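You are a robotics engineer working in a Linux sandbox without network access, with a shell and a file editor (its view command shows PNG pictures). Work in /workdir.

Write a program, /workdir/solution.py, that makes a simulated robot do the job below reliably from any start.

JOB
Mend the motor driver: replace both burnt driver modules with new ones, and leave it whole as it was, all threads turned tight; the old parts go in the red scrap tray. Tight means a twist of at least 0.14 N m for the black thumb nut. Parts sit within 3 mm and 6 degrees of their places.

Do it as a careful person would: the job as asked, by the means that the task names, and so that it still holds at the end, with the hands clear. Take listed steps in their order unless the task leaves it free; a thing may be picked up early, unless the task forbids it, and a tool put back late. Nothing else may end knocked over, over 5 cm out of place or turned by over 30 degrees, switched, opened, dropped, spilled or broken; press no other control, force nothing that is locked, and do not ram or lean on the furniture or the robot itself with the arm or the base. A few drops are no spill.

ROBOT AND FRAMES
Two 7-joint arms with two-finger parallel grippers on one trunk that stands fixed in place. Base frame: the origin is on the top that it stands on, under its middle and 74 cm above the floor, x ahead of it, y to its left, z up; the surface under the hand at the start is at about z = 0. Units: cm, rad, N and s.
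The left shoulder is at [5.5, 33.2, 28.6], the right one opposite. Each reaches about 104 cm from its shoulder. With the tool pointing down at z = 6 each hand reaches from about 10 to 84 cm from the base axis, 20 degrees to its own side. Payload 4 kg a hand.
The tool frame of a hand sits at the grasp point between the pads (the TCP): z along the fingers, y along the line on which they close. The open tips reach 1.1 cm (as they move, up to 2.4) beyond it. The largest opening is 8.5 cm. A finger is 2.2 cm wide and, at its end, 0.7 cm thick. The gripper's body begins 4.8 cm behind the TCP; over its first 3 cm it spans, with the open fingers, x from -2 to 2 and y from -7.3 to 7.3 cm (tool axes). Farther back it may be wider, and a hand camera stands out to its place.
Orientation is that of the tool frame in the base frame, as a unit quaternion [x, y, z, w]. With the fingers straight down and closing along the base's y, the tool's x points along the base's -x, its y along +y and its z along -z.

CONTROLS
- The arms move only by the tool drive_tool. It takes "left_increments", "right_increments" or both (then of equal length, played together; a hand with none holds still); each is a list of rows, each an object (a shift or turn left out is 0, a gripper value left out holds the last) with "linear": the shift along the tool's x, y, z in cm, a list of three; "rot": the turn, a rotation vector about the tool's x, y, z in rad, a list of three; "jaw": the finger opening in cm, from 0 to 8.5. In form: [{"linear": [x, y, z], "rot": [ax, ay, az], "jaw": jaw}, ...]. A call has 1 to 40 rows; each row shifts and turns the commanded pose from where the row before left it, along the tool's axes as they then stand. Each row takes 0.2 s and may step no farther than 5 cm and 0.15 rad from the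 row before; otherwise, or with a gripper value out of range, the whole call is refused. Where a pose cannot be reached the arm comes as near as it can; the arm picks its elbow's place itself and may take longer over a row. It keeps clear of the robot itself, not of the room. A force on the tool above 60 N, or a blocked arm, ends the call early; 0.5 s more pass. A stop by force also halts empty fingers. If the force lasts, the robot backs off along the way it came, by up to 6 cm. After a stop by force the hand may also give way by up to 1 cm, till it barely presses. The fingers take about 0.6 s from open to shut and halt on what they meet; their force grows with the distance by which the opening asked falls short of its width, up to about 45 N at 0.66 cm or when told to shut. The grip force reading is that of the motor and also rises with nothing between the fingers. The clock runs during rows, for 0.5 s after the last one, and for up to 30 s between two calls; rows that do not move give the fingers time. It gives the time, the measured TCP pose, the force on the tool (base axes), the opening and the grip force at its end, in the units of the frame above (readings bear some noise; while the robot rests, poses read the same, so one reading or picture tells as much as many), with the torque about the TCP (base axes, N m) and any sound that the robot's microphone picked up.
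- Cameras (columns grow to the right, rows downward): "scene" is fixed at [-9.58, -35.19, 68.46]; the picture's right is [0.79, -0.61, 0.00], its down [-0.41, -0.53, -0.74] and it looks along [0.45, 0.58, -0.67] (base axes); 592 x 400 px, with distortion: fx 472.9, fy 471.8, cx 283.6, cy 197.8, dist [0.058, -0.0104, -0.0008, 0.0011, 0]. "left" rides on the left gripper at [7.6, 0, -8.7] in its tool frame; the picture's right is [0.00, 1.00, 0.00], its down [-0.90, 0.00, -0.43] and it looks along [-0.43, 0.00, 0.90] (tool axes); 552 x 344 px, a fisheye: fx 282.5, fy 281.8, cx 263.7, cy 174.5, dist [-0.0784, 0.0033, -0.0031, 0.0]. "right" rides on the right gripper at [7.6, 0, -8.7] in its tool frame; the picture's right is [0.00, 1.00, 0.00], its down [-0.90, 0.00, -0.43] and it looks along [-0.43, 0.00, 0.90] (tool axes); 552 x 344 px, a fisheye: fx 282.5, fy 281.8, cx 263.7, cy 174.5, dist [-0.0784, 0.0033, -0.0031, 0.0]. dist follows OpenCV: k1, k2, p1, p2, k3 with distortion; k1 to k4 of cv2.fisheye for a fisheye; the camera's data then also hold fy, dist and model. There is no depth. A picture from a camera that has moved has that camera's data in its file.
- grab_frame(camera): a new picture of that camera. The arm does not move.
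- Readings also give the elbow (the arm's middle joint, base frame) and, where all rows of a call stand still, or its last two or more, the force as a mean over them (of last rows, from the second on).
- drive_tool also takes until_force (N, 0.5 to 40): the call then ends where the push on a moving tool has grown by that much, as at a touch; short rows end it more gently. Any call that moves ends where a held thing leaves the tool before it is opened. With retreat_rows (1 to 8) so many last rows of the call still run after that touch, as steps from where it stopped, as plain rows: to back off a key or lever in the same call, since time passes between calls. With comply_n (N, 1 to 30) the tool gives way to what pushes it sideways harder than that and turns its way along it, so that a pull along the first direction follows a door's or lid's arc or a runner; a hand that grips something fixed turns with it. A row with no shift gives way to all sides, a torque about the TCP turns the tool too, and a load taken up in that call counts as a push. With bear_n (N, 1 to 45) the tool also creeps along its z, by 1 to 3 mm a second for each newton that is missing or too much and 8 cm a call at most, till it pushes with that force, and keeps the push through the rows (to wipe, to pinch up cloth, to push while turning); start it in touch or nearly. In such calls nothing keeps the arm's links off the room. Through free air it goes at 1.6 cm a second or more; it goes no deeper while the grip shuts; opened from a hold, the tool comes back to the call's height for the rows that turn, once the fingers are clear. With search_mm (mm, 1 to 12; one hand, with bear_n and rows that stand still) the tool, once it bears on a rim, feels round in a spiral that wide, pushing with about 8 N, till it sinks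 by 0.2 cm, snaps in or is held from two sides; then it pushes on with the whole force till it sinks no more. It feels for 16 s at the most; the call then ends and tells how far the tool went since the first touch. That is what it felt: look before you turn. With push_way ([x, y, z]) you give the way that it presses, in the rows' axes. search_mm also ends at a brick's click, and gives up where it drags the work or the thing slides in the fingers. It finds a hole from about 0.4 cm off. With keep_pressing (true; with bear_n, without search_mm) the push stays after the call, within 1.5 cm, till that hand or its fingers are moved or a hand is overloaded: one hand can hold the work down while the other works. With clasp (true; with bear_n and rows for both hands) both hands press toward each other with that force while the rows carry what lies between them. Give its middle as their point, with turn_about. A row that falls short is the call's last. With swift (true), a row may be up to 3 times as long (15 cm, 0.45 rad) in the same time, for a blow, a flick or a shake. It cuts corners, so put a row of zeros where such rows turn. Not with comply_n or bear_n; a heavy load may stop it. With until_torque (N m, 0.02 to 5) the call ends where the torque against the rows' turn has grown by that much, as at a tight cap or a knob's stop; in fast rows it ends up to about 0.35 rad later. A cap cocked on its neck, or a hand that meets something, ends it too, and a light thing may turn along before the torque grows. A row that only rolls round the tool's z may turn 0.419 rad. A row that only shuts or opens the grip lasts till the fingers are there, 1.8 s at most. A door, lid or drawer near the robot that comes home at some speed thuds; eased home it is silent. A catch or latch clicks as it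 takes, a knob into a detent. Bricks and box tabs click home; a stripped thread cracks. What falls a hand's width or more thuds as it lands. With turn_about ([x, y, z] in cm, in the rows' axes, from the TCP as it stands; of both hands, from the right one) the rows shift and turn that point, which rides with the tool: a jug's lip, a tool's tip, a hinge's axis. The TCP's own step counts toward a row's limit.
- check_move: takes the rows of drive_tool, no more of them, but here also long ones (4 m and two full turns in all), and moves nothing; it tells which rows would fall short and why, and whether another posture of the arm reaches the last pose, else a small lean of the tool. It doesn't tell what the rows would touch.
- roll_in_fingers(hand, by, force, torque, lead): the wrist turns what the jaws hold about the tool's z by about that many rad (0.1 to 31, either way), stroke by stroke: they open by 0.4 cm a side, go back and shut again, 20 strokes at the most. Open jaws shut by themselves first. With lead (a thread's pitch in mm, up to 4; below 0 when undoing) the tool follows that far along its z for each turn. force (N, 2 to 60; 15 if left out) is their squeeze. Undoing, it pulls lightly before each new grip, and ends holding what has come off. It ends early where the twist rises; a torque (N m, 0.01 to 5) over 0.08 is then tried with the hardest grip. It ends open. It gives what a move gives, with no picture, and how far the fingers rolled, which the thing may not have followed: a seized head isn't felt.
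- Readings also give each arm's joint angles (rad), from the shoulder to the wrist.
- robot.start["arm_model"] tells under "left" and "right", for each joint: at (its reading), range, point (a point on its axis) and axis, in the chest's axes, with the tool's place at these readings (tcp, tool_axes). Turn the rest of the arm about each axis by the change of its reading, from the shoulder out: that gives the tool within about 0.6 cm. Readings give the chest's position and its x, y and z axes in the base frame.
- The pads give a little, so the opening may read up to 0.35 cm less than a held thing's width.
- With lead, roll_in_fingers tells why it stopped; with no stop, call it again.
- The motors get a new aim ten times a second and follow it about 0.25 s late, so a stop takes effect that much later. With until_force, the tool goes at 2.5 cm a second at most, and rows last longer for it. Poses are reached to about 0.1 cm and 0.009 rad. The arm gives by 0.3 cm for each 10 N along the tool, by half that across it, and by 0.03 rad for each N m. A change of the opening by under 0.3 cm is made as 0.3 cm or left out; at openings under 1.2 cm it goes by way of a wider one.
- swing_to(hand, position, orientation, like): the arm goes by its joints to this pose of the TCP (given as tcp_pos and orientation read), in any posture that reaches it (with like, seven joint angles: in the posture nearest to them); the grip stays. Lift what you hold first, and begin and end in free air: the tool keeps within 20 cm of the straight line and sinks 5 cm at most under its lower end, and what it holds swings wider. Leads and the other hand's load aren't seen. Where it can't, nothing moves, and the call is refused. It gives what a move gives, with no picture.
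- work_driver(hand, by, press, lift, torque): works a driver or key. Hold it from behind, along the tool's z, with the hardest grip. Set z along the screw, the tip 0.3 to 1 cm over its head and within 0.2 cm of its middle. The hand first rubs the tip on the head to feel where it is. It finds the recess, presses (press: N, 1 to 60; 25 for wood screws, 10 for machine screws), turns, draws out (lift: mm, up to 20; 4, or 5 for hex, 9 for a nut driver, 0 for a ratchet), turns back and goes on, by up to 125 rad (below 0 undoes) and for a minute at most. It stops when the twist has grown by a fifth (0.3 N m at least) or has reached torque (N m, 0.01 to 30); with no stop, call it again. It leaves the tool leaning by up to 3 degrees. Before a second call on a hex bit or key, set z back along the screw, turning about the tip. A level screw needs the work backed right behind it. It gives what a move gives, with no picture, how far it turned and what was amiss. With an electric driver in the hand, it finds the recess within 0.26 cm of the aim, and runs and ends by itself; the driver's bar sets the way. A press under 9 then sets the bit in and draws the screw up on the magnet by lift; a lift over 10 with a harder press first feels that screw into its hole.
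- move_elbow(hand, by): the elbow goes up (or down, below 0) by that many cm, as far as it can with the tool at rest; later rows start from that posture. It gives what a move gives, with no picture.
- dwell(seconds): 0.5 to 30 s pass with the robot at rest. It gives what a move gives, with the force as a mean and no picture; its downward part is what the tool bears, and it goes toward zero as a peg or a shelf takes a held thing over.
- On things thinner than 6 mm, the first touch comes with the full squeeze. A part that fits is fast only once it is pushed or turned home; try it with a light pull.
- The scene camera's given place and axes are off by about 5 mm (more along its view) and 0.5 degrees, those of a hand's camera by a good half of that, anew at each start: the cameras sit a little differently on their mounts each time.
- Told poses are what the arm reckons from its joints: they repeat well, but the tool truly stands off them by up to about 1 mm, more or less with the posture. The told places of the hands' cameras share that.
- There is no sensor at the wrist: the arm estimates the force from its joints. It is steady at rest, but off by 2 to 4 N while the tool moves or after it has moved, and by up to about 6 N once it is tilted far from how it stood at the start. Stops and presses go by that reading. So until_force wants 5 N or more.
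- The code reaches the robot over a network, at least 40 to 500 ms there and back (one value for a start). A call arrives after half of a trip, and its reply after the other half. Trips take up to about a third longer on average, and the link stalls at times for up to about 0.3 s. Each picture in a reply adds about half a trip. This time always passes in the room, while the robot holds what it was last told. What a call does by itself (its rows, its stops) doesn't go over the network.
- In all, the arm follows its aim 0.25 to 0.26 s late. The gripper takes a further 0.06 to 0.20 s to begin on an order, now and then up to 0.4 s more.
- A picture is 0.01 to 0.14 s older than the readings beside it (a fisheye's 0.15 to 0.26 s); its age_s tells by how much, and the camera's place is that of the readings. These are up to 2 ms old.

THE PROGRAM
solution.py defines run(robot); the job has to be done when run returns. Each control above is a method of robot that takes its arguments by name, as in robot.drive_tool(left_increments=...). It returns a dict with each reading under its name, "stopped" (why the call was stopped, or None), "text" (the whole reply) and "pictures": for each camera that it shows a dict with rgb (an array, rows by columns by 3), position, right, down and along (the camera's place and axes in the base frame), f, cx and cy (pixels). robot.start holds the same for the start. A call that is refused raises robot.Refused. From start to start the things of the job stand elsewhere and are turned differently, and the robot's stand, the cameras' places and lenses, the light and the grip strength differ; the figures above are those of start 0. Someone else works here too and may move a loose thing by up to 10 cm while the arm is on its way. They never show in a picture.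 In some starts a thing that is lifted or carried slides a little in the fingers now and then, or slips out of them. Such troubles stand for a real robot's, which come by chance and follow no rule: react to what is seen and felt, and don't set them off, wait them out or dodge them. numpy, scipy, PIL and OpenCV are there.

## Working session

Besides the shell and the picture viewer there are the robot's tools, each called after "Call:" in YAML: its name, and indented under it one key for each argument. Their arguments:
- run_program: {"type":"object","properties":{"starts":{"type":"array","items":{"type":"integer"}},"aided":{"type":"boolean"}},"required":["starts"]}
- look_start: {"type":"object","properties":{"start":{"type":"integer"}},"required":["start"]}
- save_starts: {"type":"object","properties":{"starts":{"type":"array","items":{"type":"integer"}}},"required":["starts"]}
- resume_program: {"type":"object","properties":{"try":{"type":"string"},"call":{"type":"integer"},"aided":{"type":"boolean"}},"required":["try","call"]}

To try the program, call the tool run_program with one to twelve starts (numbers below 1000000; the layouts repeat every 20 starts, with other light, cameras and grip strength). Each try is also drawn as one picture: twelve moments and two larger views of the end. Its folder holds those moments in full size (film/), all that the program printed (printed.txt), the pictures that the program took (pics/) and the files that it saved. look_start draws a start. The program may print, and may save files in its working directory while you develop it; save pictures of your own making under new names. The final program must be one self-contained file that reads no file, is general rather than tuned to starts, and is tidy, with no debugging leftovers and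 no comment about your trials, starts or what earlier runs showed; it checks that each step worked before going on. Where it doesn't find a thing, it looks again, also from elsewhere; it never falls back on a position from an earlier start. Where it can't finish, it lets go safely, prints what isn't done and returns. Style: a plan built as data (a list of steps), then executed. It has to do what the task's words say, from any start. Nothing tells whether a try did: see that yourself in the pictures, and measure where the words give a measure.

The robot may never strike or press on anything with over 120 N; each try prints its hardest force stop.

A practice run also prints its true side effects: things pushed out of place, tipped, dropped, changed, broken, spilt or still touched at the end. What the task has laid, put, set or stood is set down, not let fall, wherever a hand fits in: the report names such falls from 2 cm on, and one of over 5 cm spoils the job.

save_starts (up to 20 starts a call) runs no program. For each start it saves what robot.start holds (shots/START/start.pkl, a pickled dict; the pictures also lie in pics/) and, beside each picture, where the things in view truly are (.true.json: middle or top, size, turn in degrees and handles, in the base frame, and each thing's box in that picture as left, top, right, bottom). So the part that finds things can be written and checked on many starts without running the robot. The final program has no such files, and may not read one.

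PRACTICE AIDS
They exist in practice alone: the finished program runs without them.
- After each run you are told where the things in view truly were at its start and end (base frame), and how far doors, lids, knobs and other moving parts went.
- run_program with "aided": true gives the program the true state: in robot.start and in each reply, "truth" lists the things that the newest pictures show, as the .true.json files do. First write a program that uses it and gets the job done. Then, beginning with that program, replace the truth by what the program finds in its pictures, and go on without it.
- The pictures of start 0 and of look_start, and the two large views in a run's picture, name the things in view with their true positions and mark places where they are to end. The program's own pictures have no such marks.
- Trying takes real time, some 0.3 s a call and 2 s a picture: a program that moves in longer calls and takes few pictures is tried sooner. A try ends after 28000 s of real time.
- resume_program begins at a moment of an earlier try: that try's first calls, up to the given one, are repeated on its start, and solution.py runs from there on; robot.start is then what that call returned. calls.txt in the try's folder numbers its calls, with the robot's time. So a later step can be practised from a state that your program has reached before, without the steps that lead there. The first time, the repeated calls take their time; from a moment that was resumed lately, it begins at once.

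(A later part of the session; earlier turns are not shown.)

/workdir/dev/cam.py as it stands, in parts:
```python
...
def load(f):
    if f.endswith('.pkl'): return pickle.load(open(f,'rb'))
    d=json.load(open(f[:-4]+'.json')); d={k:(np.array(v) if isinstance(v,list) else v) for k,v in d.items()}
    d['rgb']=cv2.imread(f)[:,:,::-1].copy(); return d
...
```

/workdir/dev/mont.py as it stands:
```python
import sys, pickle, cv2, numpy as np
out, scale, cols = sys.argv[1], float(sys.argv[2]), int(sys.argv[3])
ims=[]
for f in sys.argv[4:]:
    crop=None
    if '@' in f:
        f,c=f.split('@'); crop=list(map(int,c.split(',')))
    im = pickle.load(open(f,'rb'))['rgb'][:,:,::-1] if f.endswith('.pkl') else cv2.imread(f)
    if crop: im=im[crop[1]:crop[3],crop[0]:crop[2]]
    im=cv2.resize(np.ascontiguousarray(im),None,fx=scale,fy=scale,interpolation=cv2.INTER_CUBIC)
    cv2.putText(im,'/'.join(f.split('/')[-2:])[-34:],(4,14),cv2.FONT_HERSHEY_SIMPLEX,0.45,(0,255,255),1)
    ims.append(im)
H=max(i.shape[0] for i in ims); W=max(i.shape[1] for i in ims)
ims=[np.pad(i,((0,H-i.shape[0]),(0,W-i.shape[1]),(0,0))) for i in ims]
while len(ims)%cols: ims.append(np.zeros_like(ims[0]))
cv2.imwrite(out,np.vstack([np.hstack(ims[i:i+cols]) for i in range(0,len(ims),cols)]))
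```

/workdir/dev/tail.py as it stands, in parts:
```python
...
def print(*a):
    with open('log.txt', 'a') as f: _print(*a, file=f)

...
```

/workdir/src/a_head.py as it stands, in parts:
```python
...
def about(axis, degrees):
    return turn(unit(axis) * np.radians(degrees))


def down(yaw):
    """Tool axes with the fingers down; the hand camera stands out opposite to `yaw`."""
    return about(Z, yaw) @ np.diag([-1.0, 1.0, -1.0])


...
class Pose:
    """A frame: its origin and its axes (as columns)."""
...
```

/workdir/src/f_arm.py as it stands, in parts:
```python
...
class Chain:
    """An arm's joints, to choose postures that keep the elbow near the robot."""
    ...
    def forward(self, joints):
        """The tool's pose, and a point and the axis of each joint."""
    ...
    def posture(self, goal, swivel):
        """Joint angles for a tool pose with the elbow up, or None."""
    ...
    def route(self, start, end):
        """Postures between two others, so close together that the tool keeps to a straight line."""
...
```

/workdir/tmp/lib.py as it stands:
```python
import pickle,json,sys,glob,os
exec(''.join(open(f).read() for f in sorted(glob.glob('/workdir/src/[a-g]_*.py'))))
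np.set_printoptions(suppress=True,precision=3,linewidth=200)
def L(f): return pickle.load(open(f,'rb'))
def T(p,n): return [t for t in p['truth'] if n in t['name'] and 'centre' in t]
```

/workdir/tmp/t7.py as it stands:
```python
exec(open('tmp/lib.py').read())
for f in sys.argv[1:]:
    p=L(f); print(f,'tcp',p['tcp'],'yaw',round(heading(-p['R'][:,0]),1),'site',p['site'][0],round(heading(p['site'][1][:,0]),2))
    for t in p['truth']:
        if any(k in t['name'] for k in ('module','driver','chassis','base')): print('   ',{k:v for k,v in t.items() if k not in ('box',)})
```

View /workdir/tmp/m.png

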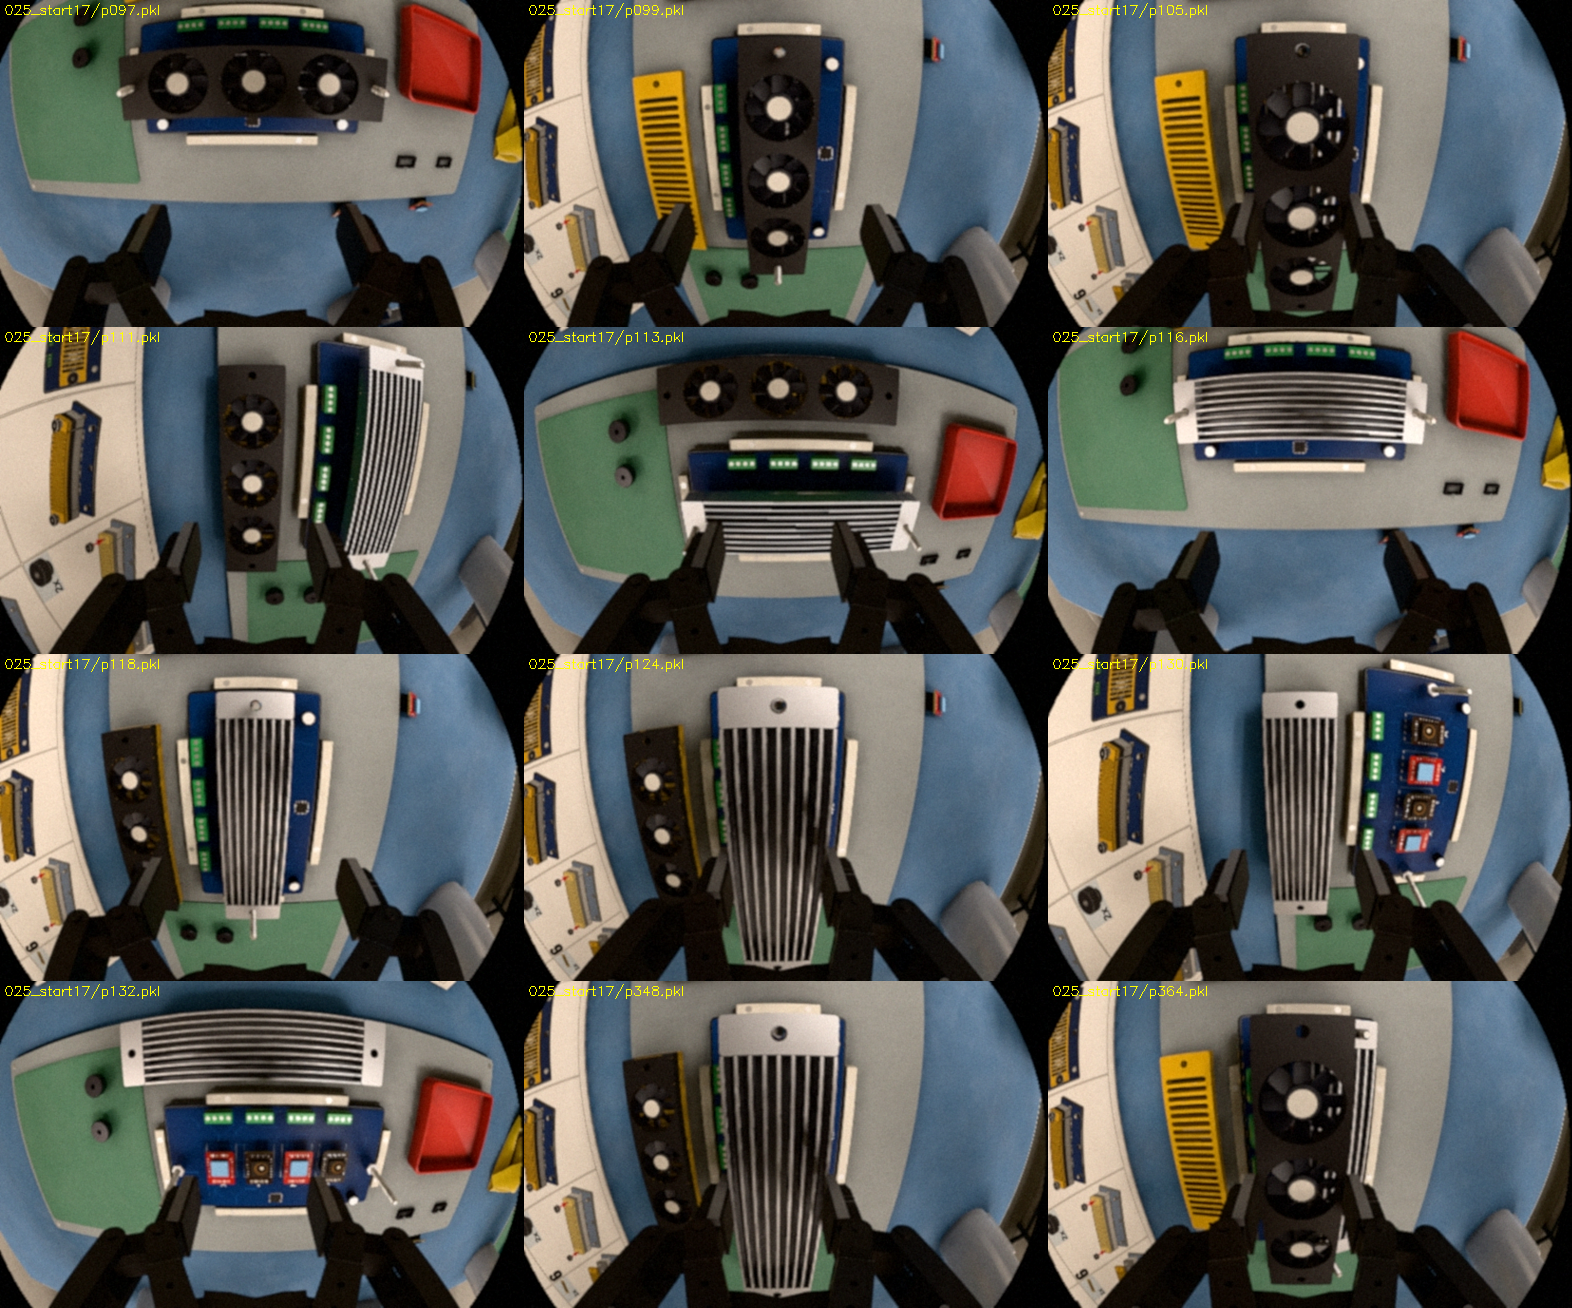

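```bash
cd /workdir && cat > tmp/t8.py <<'E'
exec(open('tmp/lib.py').read())
for f in sys.argv[1:]:
    p=L(f); print(f,p['step'],'tcp',p['tcp'],'w',p['width'])
    for t in p['truth']:
        if any(k in t['name'] for k in ('fan','sink','chassis')) and 'centre' in t: print('   ',t['name'],t['centre'],t['yaw'],'tilt',t['tilt'],t['foot_top_z'])
E
python3 tmp/t8.py runs/025_start17/p{086,105,111,124,130,348,350,353,357,364,366}.pkl  runs/025_start3/p{300,302}.pkl| cut -c1-260; for s in 0 9 3 17; do python3 tmp/t8.py $(grep -A8 "take off the .*after" runs/025_start$s/log.txt | grep -c zzz >/dev/null; awk '/== 5 /,/== 8 /' runs/025_start$s/log.txt | grep picture | awk -v s=$s 'NR%5==3{printf "runs/025_start%s/p%03d.pkl ", s, $1}') | grep -v chassis | awk '/pkl/{print; next} {if ($5+0>8.5) print}' ; done
```

```text
runs/025_start17/p086.pkl take off the fan guard tcp [33.71 16.97 11.32] w 4.4
    heat sink [33.6, 16.9, 4.5] -90.0 tilt 0 [3.6, 5.4]
    fan block [33.6, 17.0, 6.0] -90.0 tilt 0 [5.4, 6.6]
    yellow fan guard [33.6, 17.0, 9.3] -90.0 tilt 0 [8.9, 9.8]
    driver chassis [33.6, 17.0, 4.6] -90.0 tilt 0 [1.0, 8.3]
runs/025_start17/p105.pkl take off the fan block tcp [33.74 16.97 11.29] w 4.4
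    heat sink [33.6, 17.0, 4.5] -90.0 tilt 0 [3.6, 5.4]
    fan block [33.7, 17.0, 9.5] -90.0 tilt 0 [8.9, 10.1]
    yellow fan guard [42.9, 18.9, 1.5] -90.0 tilt 0 [1.0, 1.9]
    driver chassis [33.6, 17.0, 4.6] -90.0 tilt 0 [1.0, 8.3]
runs/025_start17/p111.pkl take off the fan block tcp [42.96 18.92 11.59] w 5.59
    heat sink [33.6, 17.0, 4.5] -90.0 tilt 0 [3.6, 5.4]
    fan block [43.0, 18.9, 2.5] -90.0 tilt 0 [1.9, 3.1]
    yellow fan guard [42.9, 18.9, 1.5] -90.0 tilt 0 [1.0, 1.9]
    driver chassis [33.6, 17.0, 4.6] -90.0 tilt 0 [1.0, 8.3]
runs/025_start17/p124.pkl take off the heat sink tcp [33.75 16.9  11.33] w 4.4
    heat sink [33.7, 17.0, 9.8] -90.0 tilt 0 [8.9, 10.7]
    fan block [43.0, 18.9, 2.5] -90.0 tilt 0 [1.9, 3.1]
    yellow fan guard [42.9, 18.9, 1.5] -90.0 tilt 0 [1.0, 1.9]
    driver chassis [33.6, 17.0, 4.6] -90.0 tilt 0 [1.0, 8.3]
runs/025_start17/p130.pkl take off the heat sink tcp [42.95 18.88 11.67] w 5.64
    heat sink [43.0, 19.0, 4.0] -90.0 tilt 0 [3.1, 4.9]
    fan block [43.0, 18.9, 2.5] -90.0 tilt 0 [1.9, 3.1]
    yellow fan guard [42.9, 18.9, 1.5] -90.0 tilt 0 [1.0, 1.9]
    driver chassis [33.6, 17.0, 4.6] -90.0 tilt 0 [1.0, 8.3]
runs/025_start17/p348.pkl put on the heat sink tcp [33.63 16.91 11.31] w 4.4
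    heat sink [33.6, 17.0, 9.8] -90.0 tilt 0 [8.9, 10.7]
    fan block [43.0, 18.9, 2.5] -90.0 tilt 0 [1.9, 3.1]
    yellow fan guard [42.9, 18.9, 1.5] -90.0 tilt 0 [1.0, 1.9]
    driver chassis [33.5, 16.9, 4.6] -90.0 tilt 0 [1.0, 8.3]
runs/025_start17/p350.pkl put on the heat sink tcp [33.68 16.94  6.25] w 4.4
    heat sink [33.6, 17.0, 4.8] -90.0 tilt 0 [3.8, 5.7]
    fan block [43.0, 18.9, 2.5] -90.0 tilt 0 [1.9, 3.1]
    yellow fan guard [42.9, 18.9, 1.5] -90.0 tilt 0 [1.0, 1.9]
    driver chassis [33.6, 17.0, 4.6] -90.0 tilt 0 [1.0, 8.3]
runs/025_start17/p353.pkl put on the heat sink tcp [33.67 16.97 11.59] w 5.64
    heat sink [33.6, 17.0, 4.7] -90.0 tilt 1 [3.6, 5.8]
    fan block [43.0, 18.9, 2.5] -90.0 tilt 0 [1.9, 3.1]
    yellow fan guard [42.9, 18.9, 1.5] -90.0 tilt 0 [1.0, 1.9]
    driver chassis [33.6, 17.0, 4.6] -90.0 tilt 0 [1.0, 8.3]
runs/025_start17/p357.pkl put on the fan block tcp [43.06 18.9  11.61] w 5.64
    heat sink [33.6, 17.0, 4.7] -90.0 tilt 1 [3.6, 5.8]
    fan block [43.0, 18.9, 2.5] -90.0 tilt 0 [1.9, 3.1]
    yellow fan guard [42.9, 18.9, 1.5] -90.0 tilt 0 [1.0, 1.9]
    driver chassis [33.6, 17.0, 4.6] -90.0 tilt 0 [1.0, 8.3]
runs/025_start17/p364.pkl put on the fan block tcp [33.99 16.92 11.41] w 4.4
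    heat sink [32.2, 17.0, 5.8] -90.0 tilt 19 [4.1, 7.5]
    fan block [33.9, 16.9, 8.9] -90.0 tilt 0 [8.3, 9.5]
    yellow fan guard [42.9, 18.9, 1.5] -90.0 tilt 0 [1.0, 1.9]
    driver chassis [32.3, 16.9, 5.8] -90.0 tilt 19 [0.8, 10.8]
runs/025_start17/p366.pkl put on the fan block tcp [34.38 16.81 10.69] w 4.4
    heat sink [32.4, 17.0, 5.7] -90.0 tilt 17 [4.1, 7.3]
    fan block [34.4, 16.8, 8.1] -90.0 tilt 1 [7.5, 8.8]
    yellow fan guard [42.9, 18.9, 1.5] -90.0 tilt 0 [1.0, 1.9]
    driver chassis [32.5, 16.9, 5.7] -90.0 tilt 17 [0.8, 10.5]
runs/025_start3/p300.pkl put on the heat sink tcp [28.37 16.95 11.28] w 4.39
    heat sink [28.5, 16.9, 9.8] -90.0 tilt 0 [8.9, 10.7]
    fan block [37.8, 19.1, 2.5] -90.0 tilt 0 [1.9, 3.1]
    yellow fan guard [37.9, 19.0, 1.5] -90.0 tilt 0 [1.0, 1.9]
    driver chassis [28.5, 16.9, 4.6] -90.0 tilt 0 [1.0, 8.3]
runs/025_start3/p302.pkl put on the heat sink tcp [28.45 16.9   6.45] w 4.39
    heat sink [28.5, 16.9, 5.0] -90.0 tilt 0 [4.1, 5.9]
    fan block [37.8, 19.1, 2.5] -90.0 tilt 0 [1.9, 3.1]
    yellow fan guard [37.9, 19.0, 1.5] -90.0 tilt 0 [1.0, 1.9]
    driver chassis [28.5, 16.9, 4.6] -90.0 tilt 0 [1.0, 8.3]
runs/025_start0/p084.pkl take off the fan guard tcp [33.46 16.92 11.28] w 4.4
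    yellow fan guard [33.5, 16.9, 9.4] -89.0 tilt 0 [8.9, 9.9]
runs/025_start0/p103.pkl take off the fan block tcp [33.45 16.92 11.32] w 4.4
    fan block [33.4, 17.0, 9.5] -89.0 tilt 0 [8.9, 10.2]
    yellow fan guard [42.7, 19.0, 1.5] -89.0 tilt 0 [1.0, 1.9]
runs/025_start0/p122.pkl take off the heat sink tcp [33.47 16.89 11.31] w 4.4
    heat sink [33.4, 17.0, 9.8] -89.0 tilt 0 [8.9, 10.7]
    yellow fan guard [42.7, 19.0, 1.5] -89.0 tilt 0 [1.0, 1.9]
runs/025_start9/p090.pkl take off the fan guard tcp [28.44  1.93 11.3 ] w 4.4
runs/025_start9/p109.pkl take off the fan block tcp [28.47  1.91 11.3 ] w 4.4
    fan block [28.4, 1.9, 9.5] -90.0 tilt 0 [8.9, 10.1]
runs/025_start9/p128.pkl take off the heat sink tcp [28.42  1.92 11.26] w 4.4
    heat sink [28.4, 1.9, 9.8] -90.0 tilt 0 [8.9, 10.7]
runs/025_start3/p081.pkl take off the fan guard tcp [28.46 17.   11.29] w 4.39
    yellow fan guard [28.5, 17.0, 9.3] -90.0 tilt 0 [8.9, 9.8]
runs/025_start3/p100.pkl take off the fan block tcp [28.45 17.08 11.29] w 4.39
    fan block [28.5, 17.0, 9.5] -90.0 tilt 0 [8.9, 10.1]
    yellow fan guard [37.9, 19.0, 1.5] -90.0 tilt 0 [1.0, 1.9]
runs/025_start3/p119.pkl take off the heat sink tcp [28.45 17.1  11.27] w 4.39
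    heat sink [28.5, 17.1, 9.9] -90.0 tilt 0 [8.9, 10.8]
    yellow fan guard [37.9, 19.0, 1.5] -90.0 tilt 0 [1.0, 1.9]
runs/025_start17/p086.pkl take off the fan guard tcp [33.71 16.97 11.32] w 4.4
    yellow fan guard [33.6, 17.0, 9.3] -90.0 tilt 0 [8.9, 9.8]
runs/025_start17/p105.pkl take off the fan block tcp [33.74 16.97 11.29] w 4.4
    fan block [33.7, 17.0, 9.5] -90.0 tilt 0 [8.9, 10.1]
    yellow fan guard [42.9, 18.9, 1.5] -90.0 tilt 0 [1.0, 1.9]
runs/025_start17/p124.pkl take off the heat sink tcp [33.75 16.9  11.33] w 4.4
    heat sink [33.7, 17.0, 9.8] -90.0 tilt 0 [8.9, 10.7]
    yellow fan guard [42.9, 18.9, 1.5] -90.0 tilt 0 [1.0, 1.9]
```

```bash
cd /workdir && awk '/== 12 /,0' runs/025_start9/log.txt | cut -c1-190 | head -60; awk '/== 10 /,0' runs/025_start0/log.txt | cut -c1-190 | tail -32; tail -2 runs/025_start0/calls.txt | cut -c1-600;  tail -2 runs/025_start9/calls.txt | cut -c1-600
```

```text
== 12 fit the second new module (after call 256)
   257 l swing   -> [27.61, 7.93, 13.09] F [-1.2, 0.8, 1.6] w 0.0 q7 -1.16 el [ 8. 16. 67.] t 594.5   
   258 l swing   -> [26.63, 1.93, 12.1] F [-0.5, 1.3, 3.7] w 0.0 q7 -0.52 el [ 8. 13. 66.] t 597.2   
   259 picture left
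site [28.574  1.898  0.   ] 0.22688265605963254 0.08698878743342649
   260 l drive 1 rows {'jaw': 8.5}  -> [26.63, 1.94, 12.1] F [-0.5, 1.4, 3.6] w 8.48 q7 -0.53 el [ 8. 13. 66.] t 599.0   
   261 l swing   -> [23.66, -7.66, 15.1] F [-0.3, 1.3, 0.8] w 8.48 q7 -0.76 el [ 5. 10. 64.] t 600.5   
   262 l swing   -> [20.58, -17.14, 17.93] F [-0.7, 2.1, 1.0] w 8.48 q7 -1.01 el [ 6.  7. 62.] t 602.1   
   263 picture left
   264 l swing   -> [14.89, -22.12, 11.58] F [-1.6, 1.2, 1.8] w 8.48 q7 -1.12 el [ 3.  3. 58.] t 603.7   
   265 picture left
   266 l swing   -> [14.81, -22.19, 11.58] F [-0.1, 2.7, -0.5] w 8.48 q7 -0.02 el [ 4.  3. 58.] t 608.2   
   267 picture left
module [ 14.64  -22.237   1.111] -38.905389623178884 0.0 0.03079442403133892 0.12223333701616856
   268 l swing   -> [14.65, -22.18, 11.57] F [-1.2, 2.5, 0.9] w 8.48 q7 -0.45 el [ 4.  3. 58.] t 612.0   
   269 l drive 1 rows {'jaw': 3.6999999999999997}  -> [14.65, -22.19, 11.58] F [-1.1, 2.5, 0.8] w 3.77 q7 -0.45 el [ 4.  3. 58.] t 613.2   
   270 l drive 2 rows   -> [14.61, -22.24, 7.36] F [0.6, 1.6, 2.8] w 3.77 q7 -0.43 el [ 4.  1. 56.] t 614.2   
   271 picture left
again [ 14.609 -22.244   1.08 ] -39.243085112016146 0.12932938109889255
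   272 l drive 1 rows {'jaw': 3.6999999999999997}  -> [14.61, -22.24, 7.36] F [0.7, 1.5, 2.4] w 3.77 q7 -0.43 el [ 4.  1. 56.] t 615.4   
   273 l drive 1 rows   -> [14.62, -22.27, 5.04] F [-1.7, 0.7, 0.9] w 3.77 q7 -0.42 el [ 4.  0. 55.] t 616.1   
   274 l drive 5 rows  {'until_force': 12} -> [14.63, -22.24, 3.29] F [-1.4, 3.3, 8.8] w 3.77 q7 -0.42 el [ 4. -0. 54.] t 617.7   
   275 l drive 1 rows {'jaw': 1.7999999999999998}  -> [14.83, -22.22, 3.41] F [-0.1, 6.0, 12.4] w 2.32 q7 -0.43 el [ 4. -0. 54.] t 619.4   
   276 l drive 1 rows {'jaw': 3.6999999999999997}  -> [14.82, -22.18, 3.39] F [-1.9, 0.9, 0.7] w 3.68 q7 -0.43 el [ 4. -0. 54.] t 620.8   
   277 l drive 3 rows   -> [14.58, -22.26, 11.64] F [-2.0, 1.9, 2.2] w 3.68 q7 -0.47 el [ 4.  3. 58.] t 622.0   
   278 l drive 1 rows {'jaw': 8.5}  -> [14.6, -22.25, 11.61] F [-2.0, 1.2, 2.4] w 8.48 q7 -0.47 el [ 4.  3. 58.] t 623.1   
   279 l swing   -> [14.6, -22.22, 11.64] F [-0.8, 0.3, 1.8] w 8.48 q7 -1.13 el [ 4.  3. 58.] t 625.8   
   280 picture left
   281 l swing   -> [15.01, -21.75, 11.62] F [-0.9, 2.4, 2.9] w 8.48 q7 -0.01 el [ 4.  3. 58.] t 630.4   
   282 picture left
module [ 14.728 -21.766   0.761] -33.53908576078665 41.999999999958014 -0.24225303943412324 0.2699390732737894
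turn -41.999999999958014 (0, np.float64(-41.999999999958014)) [0.1  0.   1.95]
FAILED Traceback (most recent call last):
  File "solution.py", line 1094, in run
    action(job, *arguments)
    ~~~~~~^^^^^^^^^^^^^^^^^
  File "solution.py", line 920, in fit_new
    held = self.fetch_module()
  File "solution.py", line 908, in fetch_module
    near = self.turn_module(module)
  File "solution.py", line 887, in turn_module
    held = self.take_module(module, tool @ about(Y, leans[0]), place, width)
  File "solution.py", line 855, in take_module
    arm.travel(Pose(grip([0, 0, -4.5]) * [1, 1, 0] + Z * CRUISE, tool))
    ~~~~~~~~~~^^^^^^^^^^^^^^^^^^^^^^^^^^^^^^^^^^^^^^^^^^^^^^^^^^^^^^^^^
  File "solution.py", line 543, in travel
    self.reply = self.robot.swing_to(hand=self.hand, position=pose.place.tolist(), like=joints.tolist(),
                 ~~~~~~~~~~~~~~~~~~~^^^^^^^^^^^^^^^^^^^^^^^^^^^^^^^^^^^^^^^^^^^^^^^^^^^^^^^^^^^^^^^^^^^^
                                     orientation=Rotation.from_matrix(pose.axes).as_quat().tolist())
                                     ^^^^^^^^^^^^^^^^^^^^^^^^^^^^^^^^^^^^^^^^^^^^^^^^^^^^^^^^^^^^^^^
  File "solution.py", line 1066, in call
    res = getattr(s.r, name)(**kw)
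           ~~~~~~~~~~~~^^
Refused: it found no way there; nothing moved

   293 picture left
again [24.332  9.886  1.55 ] 0.881850506416058 0.2169092288931153
   294 l drive 1 rows {'jaw': 3.0}  -> [24.38, 5.36, 6.93] F [-0.2, -2.8, 2.5] w 2.95 q7 0.49 el [11. -0. 54.] t 769.0   
   295 l drive 1 rows   -> [24.36, 7.05, 5.22] F [-0.5, -2.4, 3.3] w 2.95 q7 0.49 el [11. -1. 53.] t 770.1   
   296 l drive 5 rows  {'until_force': 12} -> [24.38, 8.5, 3.56] F [-0.5, -2.9, 3.5] w 2.95 q7 0.49 el [11. -1. 53.] t 772.0   
   297 l drive 1 rows {'jaw': 1.1}  -> [24.39, 8.47, 3.59] F [-0.4, -3.0, 3.7] w 2.09 q7 0.49 el [11. -1. 53.] t 773.4   
   298 l drive 2 rows   -> [24.36, 8.54, 8.97] F [0.0, -1.9, 0.9] w 2.09 q7 0.51 el [10.  2. 56.] t 774.7   
FAILED Traceback (most recent call last):
  File "solution.py", line 1094, in run
    action(job, *arguments)
    ~~~~~~^^^^^^^^^^^^^^^^^
  File "solution.py", line 920, in fit_new
    held = self.fetch_module()
  File "solution.py", line 908, in fetch_module
    near = self.turn_module(module)
  File "solution.py", line 893, in turn_module
    arm.travel(Pose(flat(end.place) + Z * 9, end.axes))
    ~~~~~~~~~~^^^^^^^^^^^^^^^^^^^^^^^^^^^^^^^^^^^^^^^^^
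  File "solution.py", line 543, in travel
    self.reply = self.robot.swing_to(hand=self.hand, position=pose.place.tolist(), like=joints.tolist(),
                 ~~~~~~~~~~~~~~~~~~~^^^^^^^^^^^^^^^^^^^^^^^^^^^^^^^^^^^^^^^^^^^^^^^^^^^^^^^^^^^^^^^^^^^^
                                     orientation=Rotation.from_matrix(pose.axes).as_quat().tolist())
                                     ^^^^^^^^^^^^^^^^^^^^^^^^^^^^^^^^^^^^^^^^^^^^^^^^^^^^^^^^^^^^^^^
  File "solution.py", line 1066, in call
    res = getattr(s.r, name)(**kw)
           ~~~~~~~~~~~~^^
Refused: it found no way there; nothing moved

297 773.4 s drive_tool
298 774.7 s drive_tool
281 630.4 s swing_to
282 630.8 s grab_frame
```

```bash
cd /workdir && R=runs/025_start9; python3 dev/mont.py tmp/m.png 1.4 2 $R/p263.pkl $R/p265.pkl $R/p271.pkl $R/p282.pkl; python3 tmp/t7.py $R/p{271,282}.pkl | grep -E 'pkl|14\.'; python3 - <<'E'
import json,glob
for s in range(20):
    seen={}
    for f in glob.glob(f'/workdir/shots/{s}/**/*.true.json',recursive=True):
        d=json.load(open(f)); d=d if isinstance(d,list) else d.get('things',d)
        for t in d:
            if 'centre' in t: seen[(t['name'],tuple(t['centre']))]=t
    C=[t['centre'] for t in seen.values() if 'chassis' in t['name']][0]
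    out=[]
    for t in seen.values():
        r=[round(t['centre'][0]-C[0],1),round(t['centre'][1]-C[1],1),t['centre'][2]]
        if t['name']=='red driver module' and abs(r[0])>2: out.append(f"M{r} yaw {t['yaw']:.0f} t{t['tilt']}")
        if 'tray' in t['name']: out.append(f"T{r[:2]} {t['yaw']:.0f}")
    print(s,C[:2],*sorted(out))
E
```

```text
runs/025_start9/p271.pkl tcp [ 14.61 -22.24   7.36] yaw 140.8 site [28.574  1.898  0.   ] 0.23
    {'name': 'red driver module', 'centre': [14.6, -22.2, 0.8], 'size': [2.1, 2.8, 1.7], 'yaw': -39.0, 'tilt': 0, 'foot_top_z': [0.0, 1.7]}
    {'name': 'burnt driver module', 'centre': [31.9, -14.5, 2.2], 'size': [2.1, 2.8, 1.7], 'yaw': 89.0, 'tilt': 0, 'foot_top_z': [1.4, 3.1]}
runs/025_start9/p282.pkl tcp [ 15.01 -21.75  11.62] yaw 115.2 site [28.574  1.898  0.   ] 0.23
    {'name': 'red driver module', 'centre': [14.8, -21.8, 0.9], 'size': [2.1, 2.8, 1.7], 'yaw': -39.0, 'tilt': 23, 'foot_top_z': [-0.4, 2.2]}
    {'name': 'burnt driver module', 'centre': [31.9, -14.5, 2.2], 'size': [2.1, 2.8, 1.7], 'yaw': 89.0, 'tilt': 0, 'foot_top_z': [1.4, 3.1]}
0 [33.5, 17.0] M[-4.8, -17.7, 1.8] yaw 178 t0 M[-8.2, -29.8, 0.8] yaw 86 t180 T[3.5, -18.5] -90
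1 [28.5, 7.0] M[-14.1, -12.5, 0.8] yaw 45 t0 M[-15.1, -19.8, 0.8] yaw 147 t0 T[2.3, -19.6] -61
2 [33.5, 7.0] M[-4.3, -13.6, 1.8] yaw 137 t0 M[-9.1, -19.1, 1.8] yaw 139 t0 T[3.5, -18.5] -90
3 [28.5, 17.0] M[-9.3, -13.8, 1.8] yaw -79 t0 M[-9.5, -29.3, 0.8] yaw -140 t0 T[2.1, -15.2] 180
4 [33.5, 12.0] M[-13.5, -14.7, 0.8] yaw 160 t0 M[-16.6, -22.6, 0.8] yaw -71 t0 T[3.5, -18.5] -90
5 [28.5, 17.0] M[-14.0, -12.9, 0.8] yaw -29 t0 M[-8.7, -28.1, 0.8] yaw 148 t0 T[1.9, -18.2] 12
6 [33.5, 12.0] M[-3.6, -28.9, 0.8] yaw -51 t0 M[-9.2, -12.9, 1.8] yaw 47 t0 T[3.5, -18.5] -90
7 [33.5, 12.0] M[-10.8, -16.9, 1.8] yaw 99 t0 M[-11.3, -29.5, 0.8] yaw -17 t0 T[2.1, -18.8] -17
8 [33.5, 12.0] M[-10.8, -13.5, 1.8] yaw 103 t0 M[-14.3, -27.2, 0.8] yaw -148 t0 T[1.3, -19.1] -174
9 [28.5, 2.0] M[-13.9, -24.2, 0.8] yaw -39 t0 M[-15.2, -17.0, 0.8] yaw -76 t0 T[3.5, -18.5] -90
10 [33.5, 12.0] M[-11.5, -28.4, 0.8] yaw 111 t0 M[-16.3, -9.7, 0.8] yaw 49 t0 T[1.2, -17.9] -109
11 [33.5, 12.0] M[-11.6, -23.4, 1.8] yaw -43 t0 M[-13.2, -13.9, 0.8] yaw -46 t0 T[3.5, -18.5] -90
12 [33.5, 12.0] M[-11.8, -13.6, 1.8] yaw -90 t0 M[-13.3, -22.8, 0.8] yaw 87 t0 T[3.5, -18.5] -90
13 [33.5, 12.0] M[-4.0, -16.0, 1.8] yaw -105 t0 M[-7.9, -27.2, 0.8] yaw -168 t0 T[3.5, -18.5] -90
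14 [28.5, 17.0] M[-13.7, -8.2, 0.8] yaw 160 t0 M[-14.7, -23.9, 0.8] yaw 26 t0 T[3.5, -18.5] -90
15 [28.5, 12.0] M[-10.2, -11.9, 1.8] yaw 0 t0 M[-16.7, -22.4, 0.8] yaw 131 t0 T[3.5, -18.5] -90
16 [33.5, 12.0] M[-11.8, -29.4, 0.8] yaw -106 t180 M[-11.9, -17.3, 1.8] yaw 178 t0 T[3.5, -18.5] -90
17 [33.5, 17.0] M[-13.1, -19.9, 0.8] yaw -101 t42 M[-13.3, -9.5, 0.8] yaw 90 t42 T[3.5, -18.5] -90
18 [33.5, 12.0] M[-11.6, -18.0, 1.8] yaw 175 t0 M[-13.5, -28.7, 0.8] yaw 46 t0 T[5.6, -14.8] -180
19 [33.5, 12.0] M[-6.8, -23.4, 1.8] yaw 165 t0 M[-8.3, -12.9, 1.8] yaw 135 t0 T[2.1, -20.9] -5
```

View /workdir/tmp/m.png

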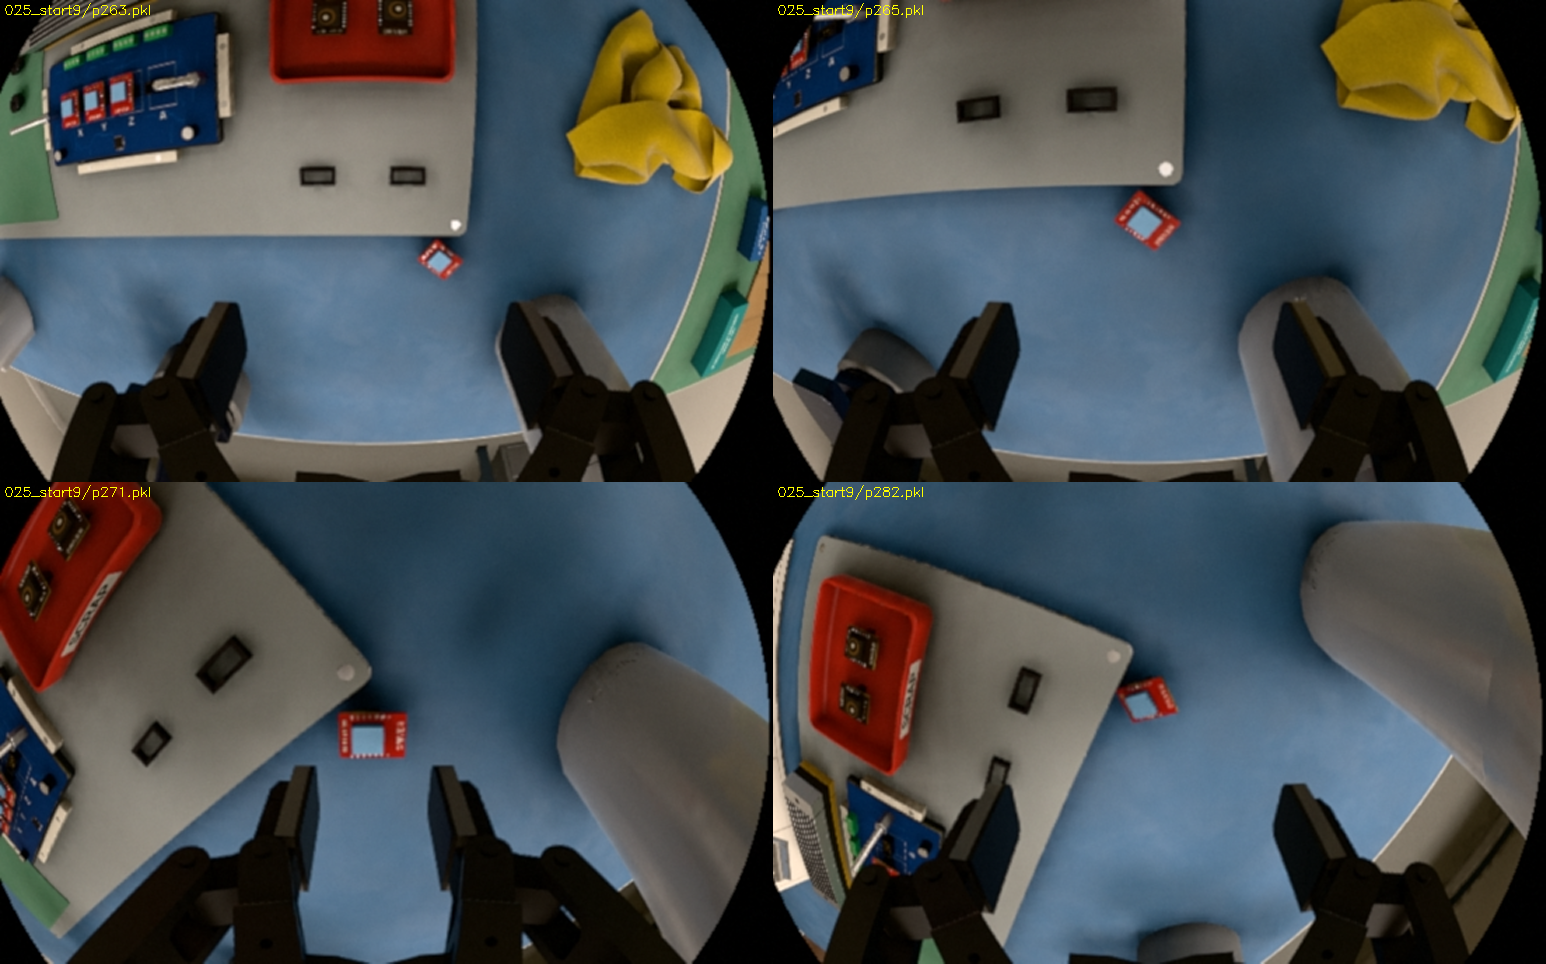

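```bash
cd /workdir && awk '/== 10 /,0' runs/025_start0/log.txt | cut -c1-170 | grep -v picture | head -48 | tail -36; cat > tmp/t9.py <<'E'
exec(open('tmp/lib.py').read())
S=L('shots/0/start.pkl'); ch=Chain(S,'left')
print(ch.range)
a=Pose([24.36,8.54,8.97],down(90)@about(Y,-42)); b=Pose([24.2,8.5,9],down(270)@about(Y,60))
for sw in (-20,-32,-8,-44,4): print(sw,ch.posture(a,sw),ch.posture(b,sw))
qa,qb=ch.posture(a,-20),ch.posture(b,-20)
for q in ch.route(qa,qb): print(q,ch.forward(q)[0].place,ch.forward(q)[1][3])
E
python3 tmp/t9.py
```

```text
   190 l drive 2 rows   -> [28.71, -0.65, 8.32] F [-0.4, -0.8, 0.6] w 3.68 q7 -0.42 el [10.  9. 63.] t 555.5   
again [28.653 -0.732  2.08 ] 178.3774927406478 0.06786563048579072
   192 l drive 1 rows {'jaw': 3.6999999999999997}  -> [28.7, -0.67, 8.36] F [-0.5, -0.8, 0.5] w 3.68 q7 -0.42 el [10.  9. 63.] t 557.5   
   193 l drive 1 rows   -> [28.68, -0.71, 6.04] F [-0.1, -0.7, 0.5] w 3.68 q7 -0.39 el [11.  8. 62.] t 558.6   
   194 l drive 5 rows  {'until_force': 12} -> [28.65, -0.7, 3.83] F [-0.3, -0.3, 0.9] w 3.68 q7 -0.36 el [13.  7. 61.] t 560.5   
   195 l drive 1 rows {'jaw': 1.7999999999999998}  -> [28.64, -0.69, 3.83] F [-0.3, -0.3, 1.1] w 2.8 q7 -0.36 el [13.  7. 61.] t 561.8   
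   196 l drive 3 rows   -> [28.67, -0.76, 11.93] F [-1.2, 0.1, -1.0] w 2.8 q7 -0.48 el [ 9. 11. 64.] t 563.4   
   197 l swing   -> [31.03, 8.92, 11.87] F [-0.7, -1.7, -0.8] w 2.8 q7 -1.17 el [12. 17. 67.] t 566.5   
   198 l swing   -> [33.49, 18.53, 11.85] F [-0.2, -1.3, -1.4] w 2.8 q7 -1.75 el [15. 22. 68.] t 569.2   
   199 l drive 2 rows   -> [33.46, 18.58, 7.33] F [0.1, -1.4, 0.2] w 2.8 q7 -1.63 el [19. 20. 66.] t 570.7   
in hand [0.   0.   1.75] [-0.738 -0.     2.641] 5.658445424694023 1.5515237570143225
   201 l drive 1 rows   -> [33.47, 18.57, 5.75] F [-0.1, -1.1, 0.9] w 2.8 q7 -1.59 el [21. 19. 65.] t 572.7   
   202 l drive 2 rows  {'bear_n': 15, 'search_mm': 3} -> [33.64, 18.31, 5.09] F [-1.5, -0.2, 0.7] w 2.8 q7 -1.60 el [22. 18. 65.] t 584.0   stopped in row 2 (left hand): 
depth [ 0.172 -0.208  0.26 ]
   203 l drive 1 rows {'jaw': 3.8}  -> [33.64, 18.31, 5.09] F [-1.0, -0.4, 0.0] w 3.84 q7 -1.60 el [22. 18. 65.] t 585.3   
   204 l drive 1 rows   -> [33.67, 18.33, 8.12] F [0.7, -0.7, -0.4] w 3.84 q7 -1.67 el [19. 20. 66.] t 586.4   
   205 l drive 1 rows {'jaw': 0.0}  -> [33.69, 18.31, 8.09] F [0.4, -0.7, -0.5] w 0.0 q7 -1.67 el [19. 20. 66.] t 587.9   
   206 l drive 1 rows   -> [33.63, 18.5, 7.02] F [0.9, -0.1, 1.8] w 0.0 q7 -1.62 el [20. 20. 66.] t 589.0   
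   207 l drive 5 rows  {'bear_n': 40} -> [33.57, 18.51, 5.95] F [-5.3, 3.4, 37.5] w 0.0 q7 -1.59 el [21. 19. 65.] t 590.8 snap  
pressed [33.57 18.51  5.95]
   208 l drive 3 rows   -> [33.57, 18.49, 11.71] F [1.2, -1.1, -1.2] w 0.0 q7 -1.73 el [15. 22. 68.] t 592.3   
   209 l drive 1 rows {'jaw': 5.6}  -> [33.56, 18.54, 11.64] F [1.0, -1.2, -1.1] w 5.56 q7 -1.73 el [16. 22. 68.] t 593.8   
   210 l swing   -> [31.52, 16.96, 12.07] F [0.3, -0.2, -0.2] w 5.56 q7 -0.04 el [12. 18. 68.] t 599.7   
site [33.586 16.912  0.   ] 0.17223698896201298 0.07728888489381727
== 11 scrap the second burnt module (after call 211)
   212 l swing   -> [33.04, 8.43, 14.55] F [1.7, 0.5, -0.8] w 5.56 q7 -0.33 el [11. 16. 67.] t 602.5   
   213 l swing   -> [34.64, -0.12, 17.02] F [1.0, 0.7, 0.4] w 5.56 q7 -0.50 el [12. 13. 65.] t 604.2   
tray [36.989 -1.494  2.9  ] 0.0 11.3 9.200000000000001
   215 l swing   -> [33.06, 8.39, 14.58] F [1.5, -0.9, 0.6] w 5.56 q7 -0.31 el [11. 16. 67.] t 607.0   
   216 l swing   -> [31.62, 16.9, 12.1] F [1.2, -2.0, -0.4] w 5.56 q7 -0.02 el [12. 18. 68.] t 609.0   
site [33.608 16.891  0.   ] 0.19745648087421921 0.08689666864556983
   218 l swing   -> [32.54, 22.88, 13.06] F [-0.2, -0.9, -0.7] w 5.56 q7 -0.60 el [12. 20. 68.] t 612.6   
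   219 l swing   -> [33.59, 28.92, 14.02] F [0.0, -1.0, -0.1] w 5.56 q7 -1.19 el [14. 22. 68.] t 615.4   
   220 r swing   -> [30.89, -38.74, 18.25] F [0.8, 0.2, 1.5] w 0.0 q7 -0.58 el [  8. -35.  71.] t 618.2   
   221 r swing   -> [31.81, -27.52, 17.44] F [0.5, 1.0, -1.5] w 0.0 q7 -1.29 el [ 10. -33.  70.] t 621.3   
   222 r swing   -> [32.73, -16.29, 16.73] F [-0.7, 0.1, 0.5] w 0.0 q7 -1.85 el [ 14. -28.  70.] t 624.0   
[[-3.054  3.054]
 [-2.199  2.199]
 [-3.054  3.054]
 [ 0.035  2.531]
 [-3.054  3.054]
 [-2.042  2.042]
 [-3.054  3.054]]
-20 [ 1.489  0.853  0.49   1.725 -0.009  1.284  0.55 ] [ 1.467  1.067  0.42   1.499  0.074  1.586 -2.667]
-32 [ 1.634  0.924  0.742  1.731 -0.167  1.301  0.736] [ 1.586  1.122  0.646  1.504 -0.055  1.585 -2.505]
-8 [1.318 0.814 0.214 1.717 0.151 1.295 0.364] [ 1.332  1.038  0.183  1.492  0.203  1.608 -2.827]
-44 [ 1.745  1.02   0.965  1.735 -0.316  1.346  0.914] [ 1.687  1.199  0.856  1.509 -0.182  1.606 -2.345]
4 [ 1.134  0.815 -0.075  1.709  0.305  1.336  0.183] [ 1.193  1.038 -0.06   1.485  0.328  1.65  -2.982]
```

```bash
cd /workdir && for s in 0 9 3 17; do awk '/== 3 /,/== 5 /' runs/025_start$s/log.txt | grep picture | awk '{printf "%s ", $1}'; echo; done; python3 dev/mont.py tmp/m.png 2.6 3 runs/025_start17/p0{42,67,49}.pkl@170,110,360,290 runs/025_start3/p0{37,62,46}.pkl@170,110,360,290; python3 - <<'E'
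import pickle
for f in ('025_start17/p042','025_start17/p067','025_start3/p037','025_start3/p062'):
    p=pickle.load(open(f'/workdir/runs/{f}.pkl','rb')); print(p['tcp'],p['width'],[(t['centre'],t['tilt']) for t in p['truth'] if 'nut' in t['name']])
E
```

```text
24 40 47 49 65 72 
30 46 53 55 71 78 
21 37 44 46 62 69 
26 42 49 51 67 74 
[33.51  9.11 12.48] 1.89 [([33.5, 24.8, 8.2], 0), ([33.5, 9.2, 10.7], 0)]
[33.61 24.9  12.61] 1.89 [([33.5, 24.9, 10.7], 0), ([40.6, 31.9, 1.9], 0)]
[28.43  9.28 12.6 ] 1.89 [([28.5, 24.8, 8.2], 0), ([28.6, 9.3, 10.7], 0)]
[28.4  24.89 12.66] 1.89 [([28.5, 24.9, 10.8], 0), ([35.5, 32.1, 1.9], 0)]
```

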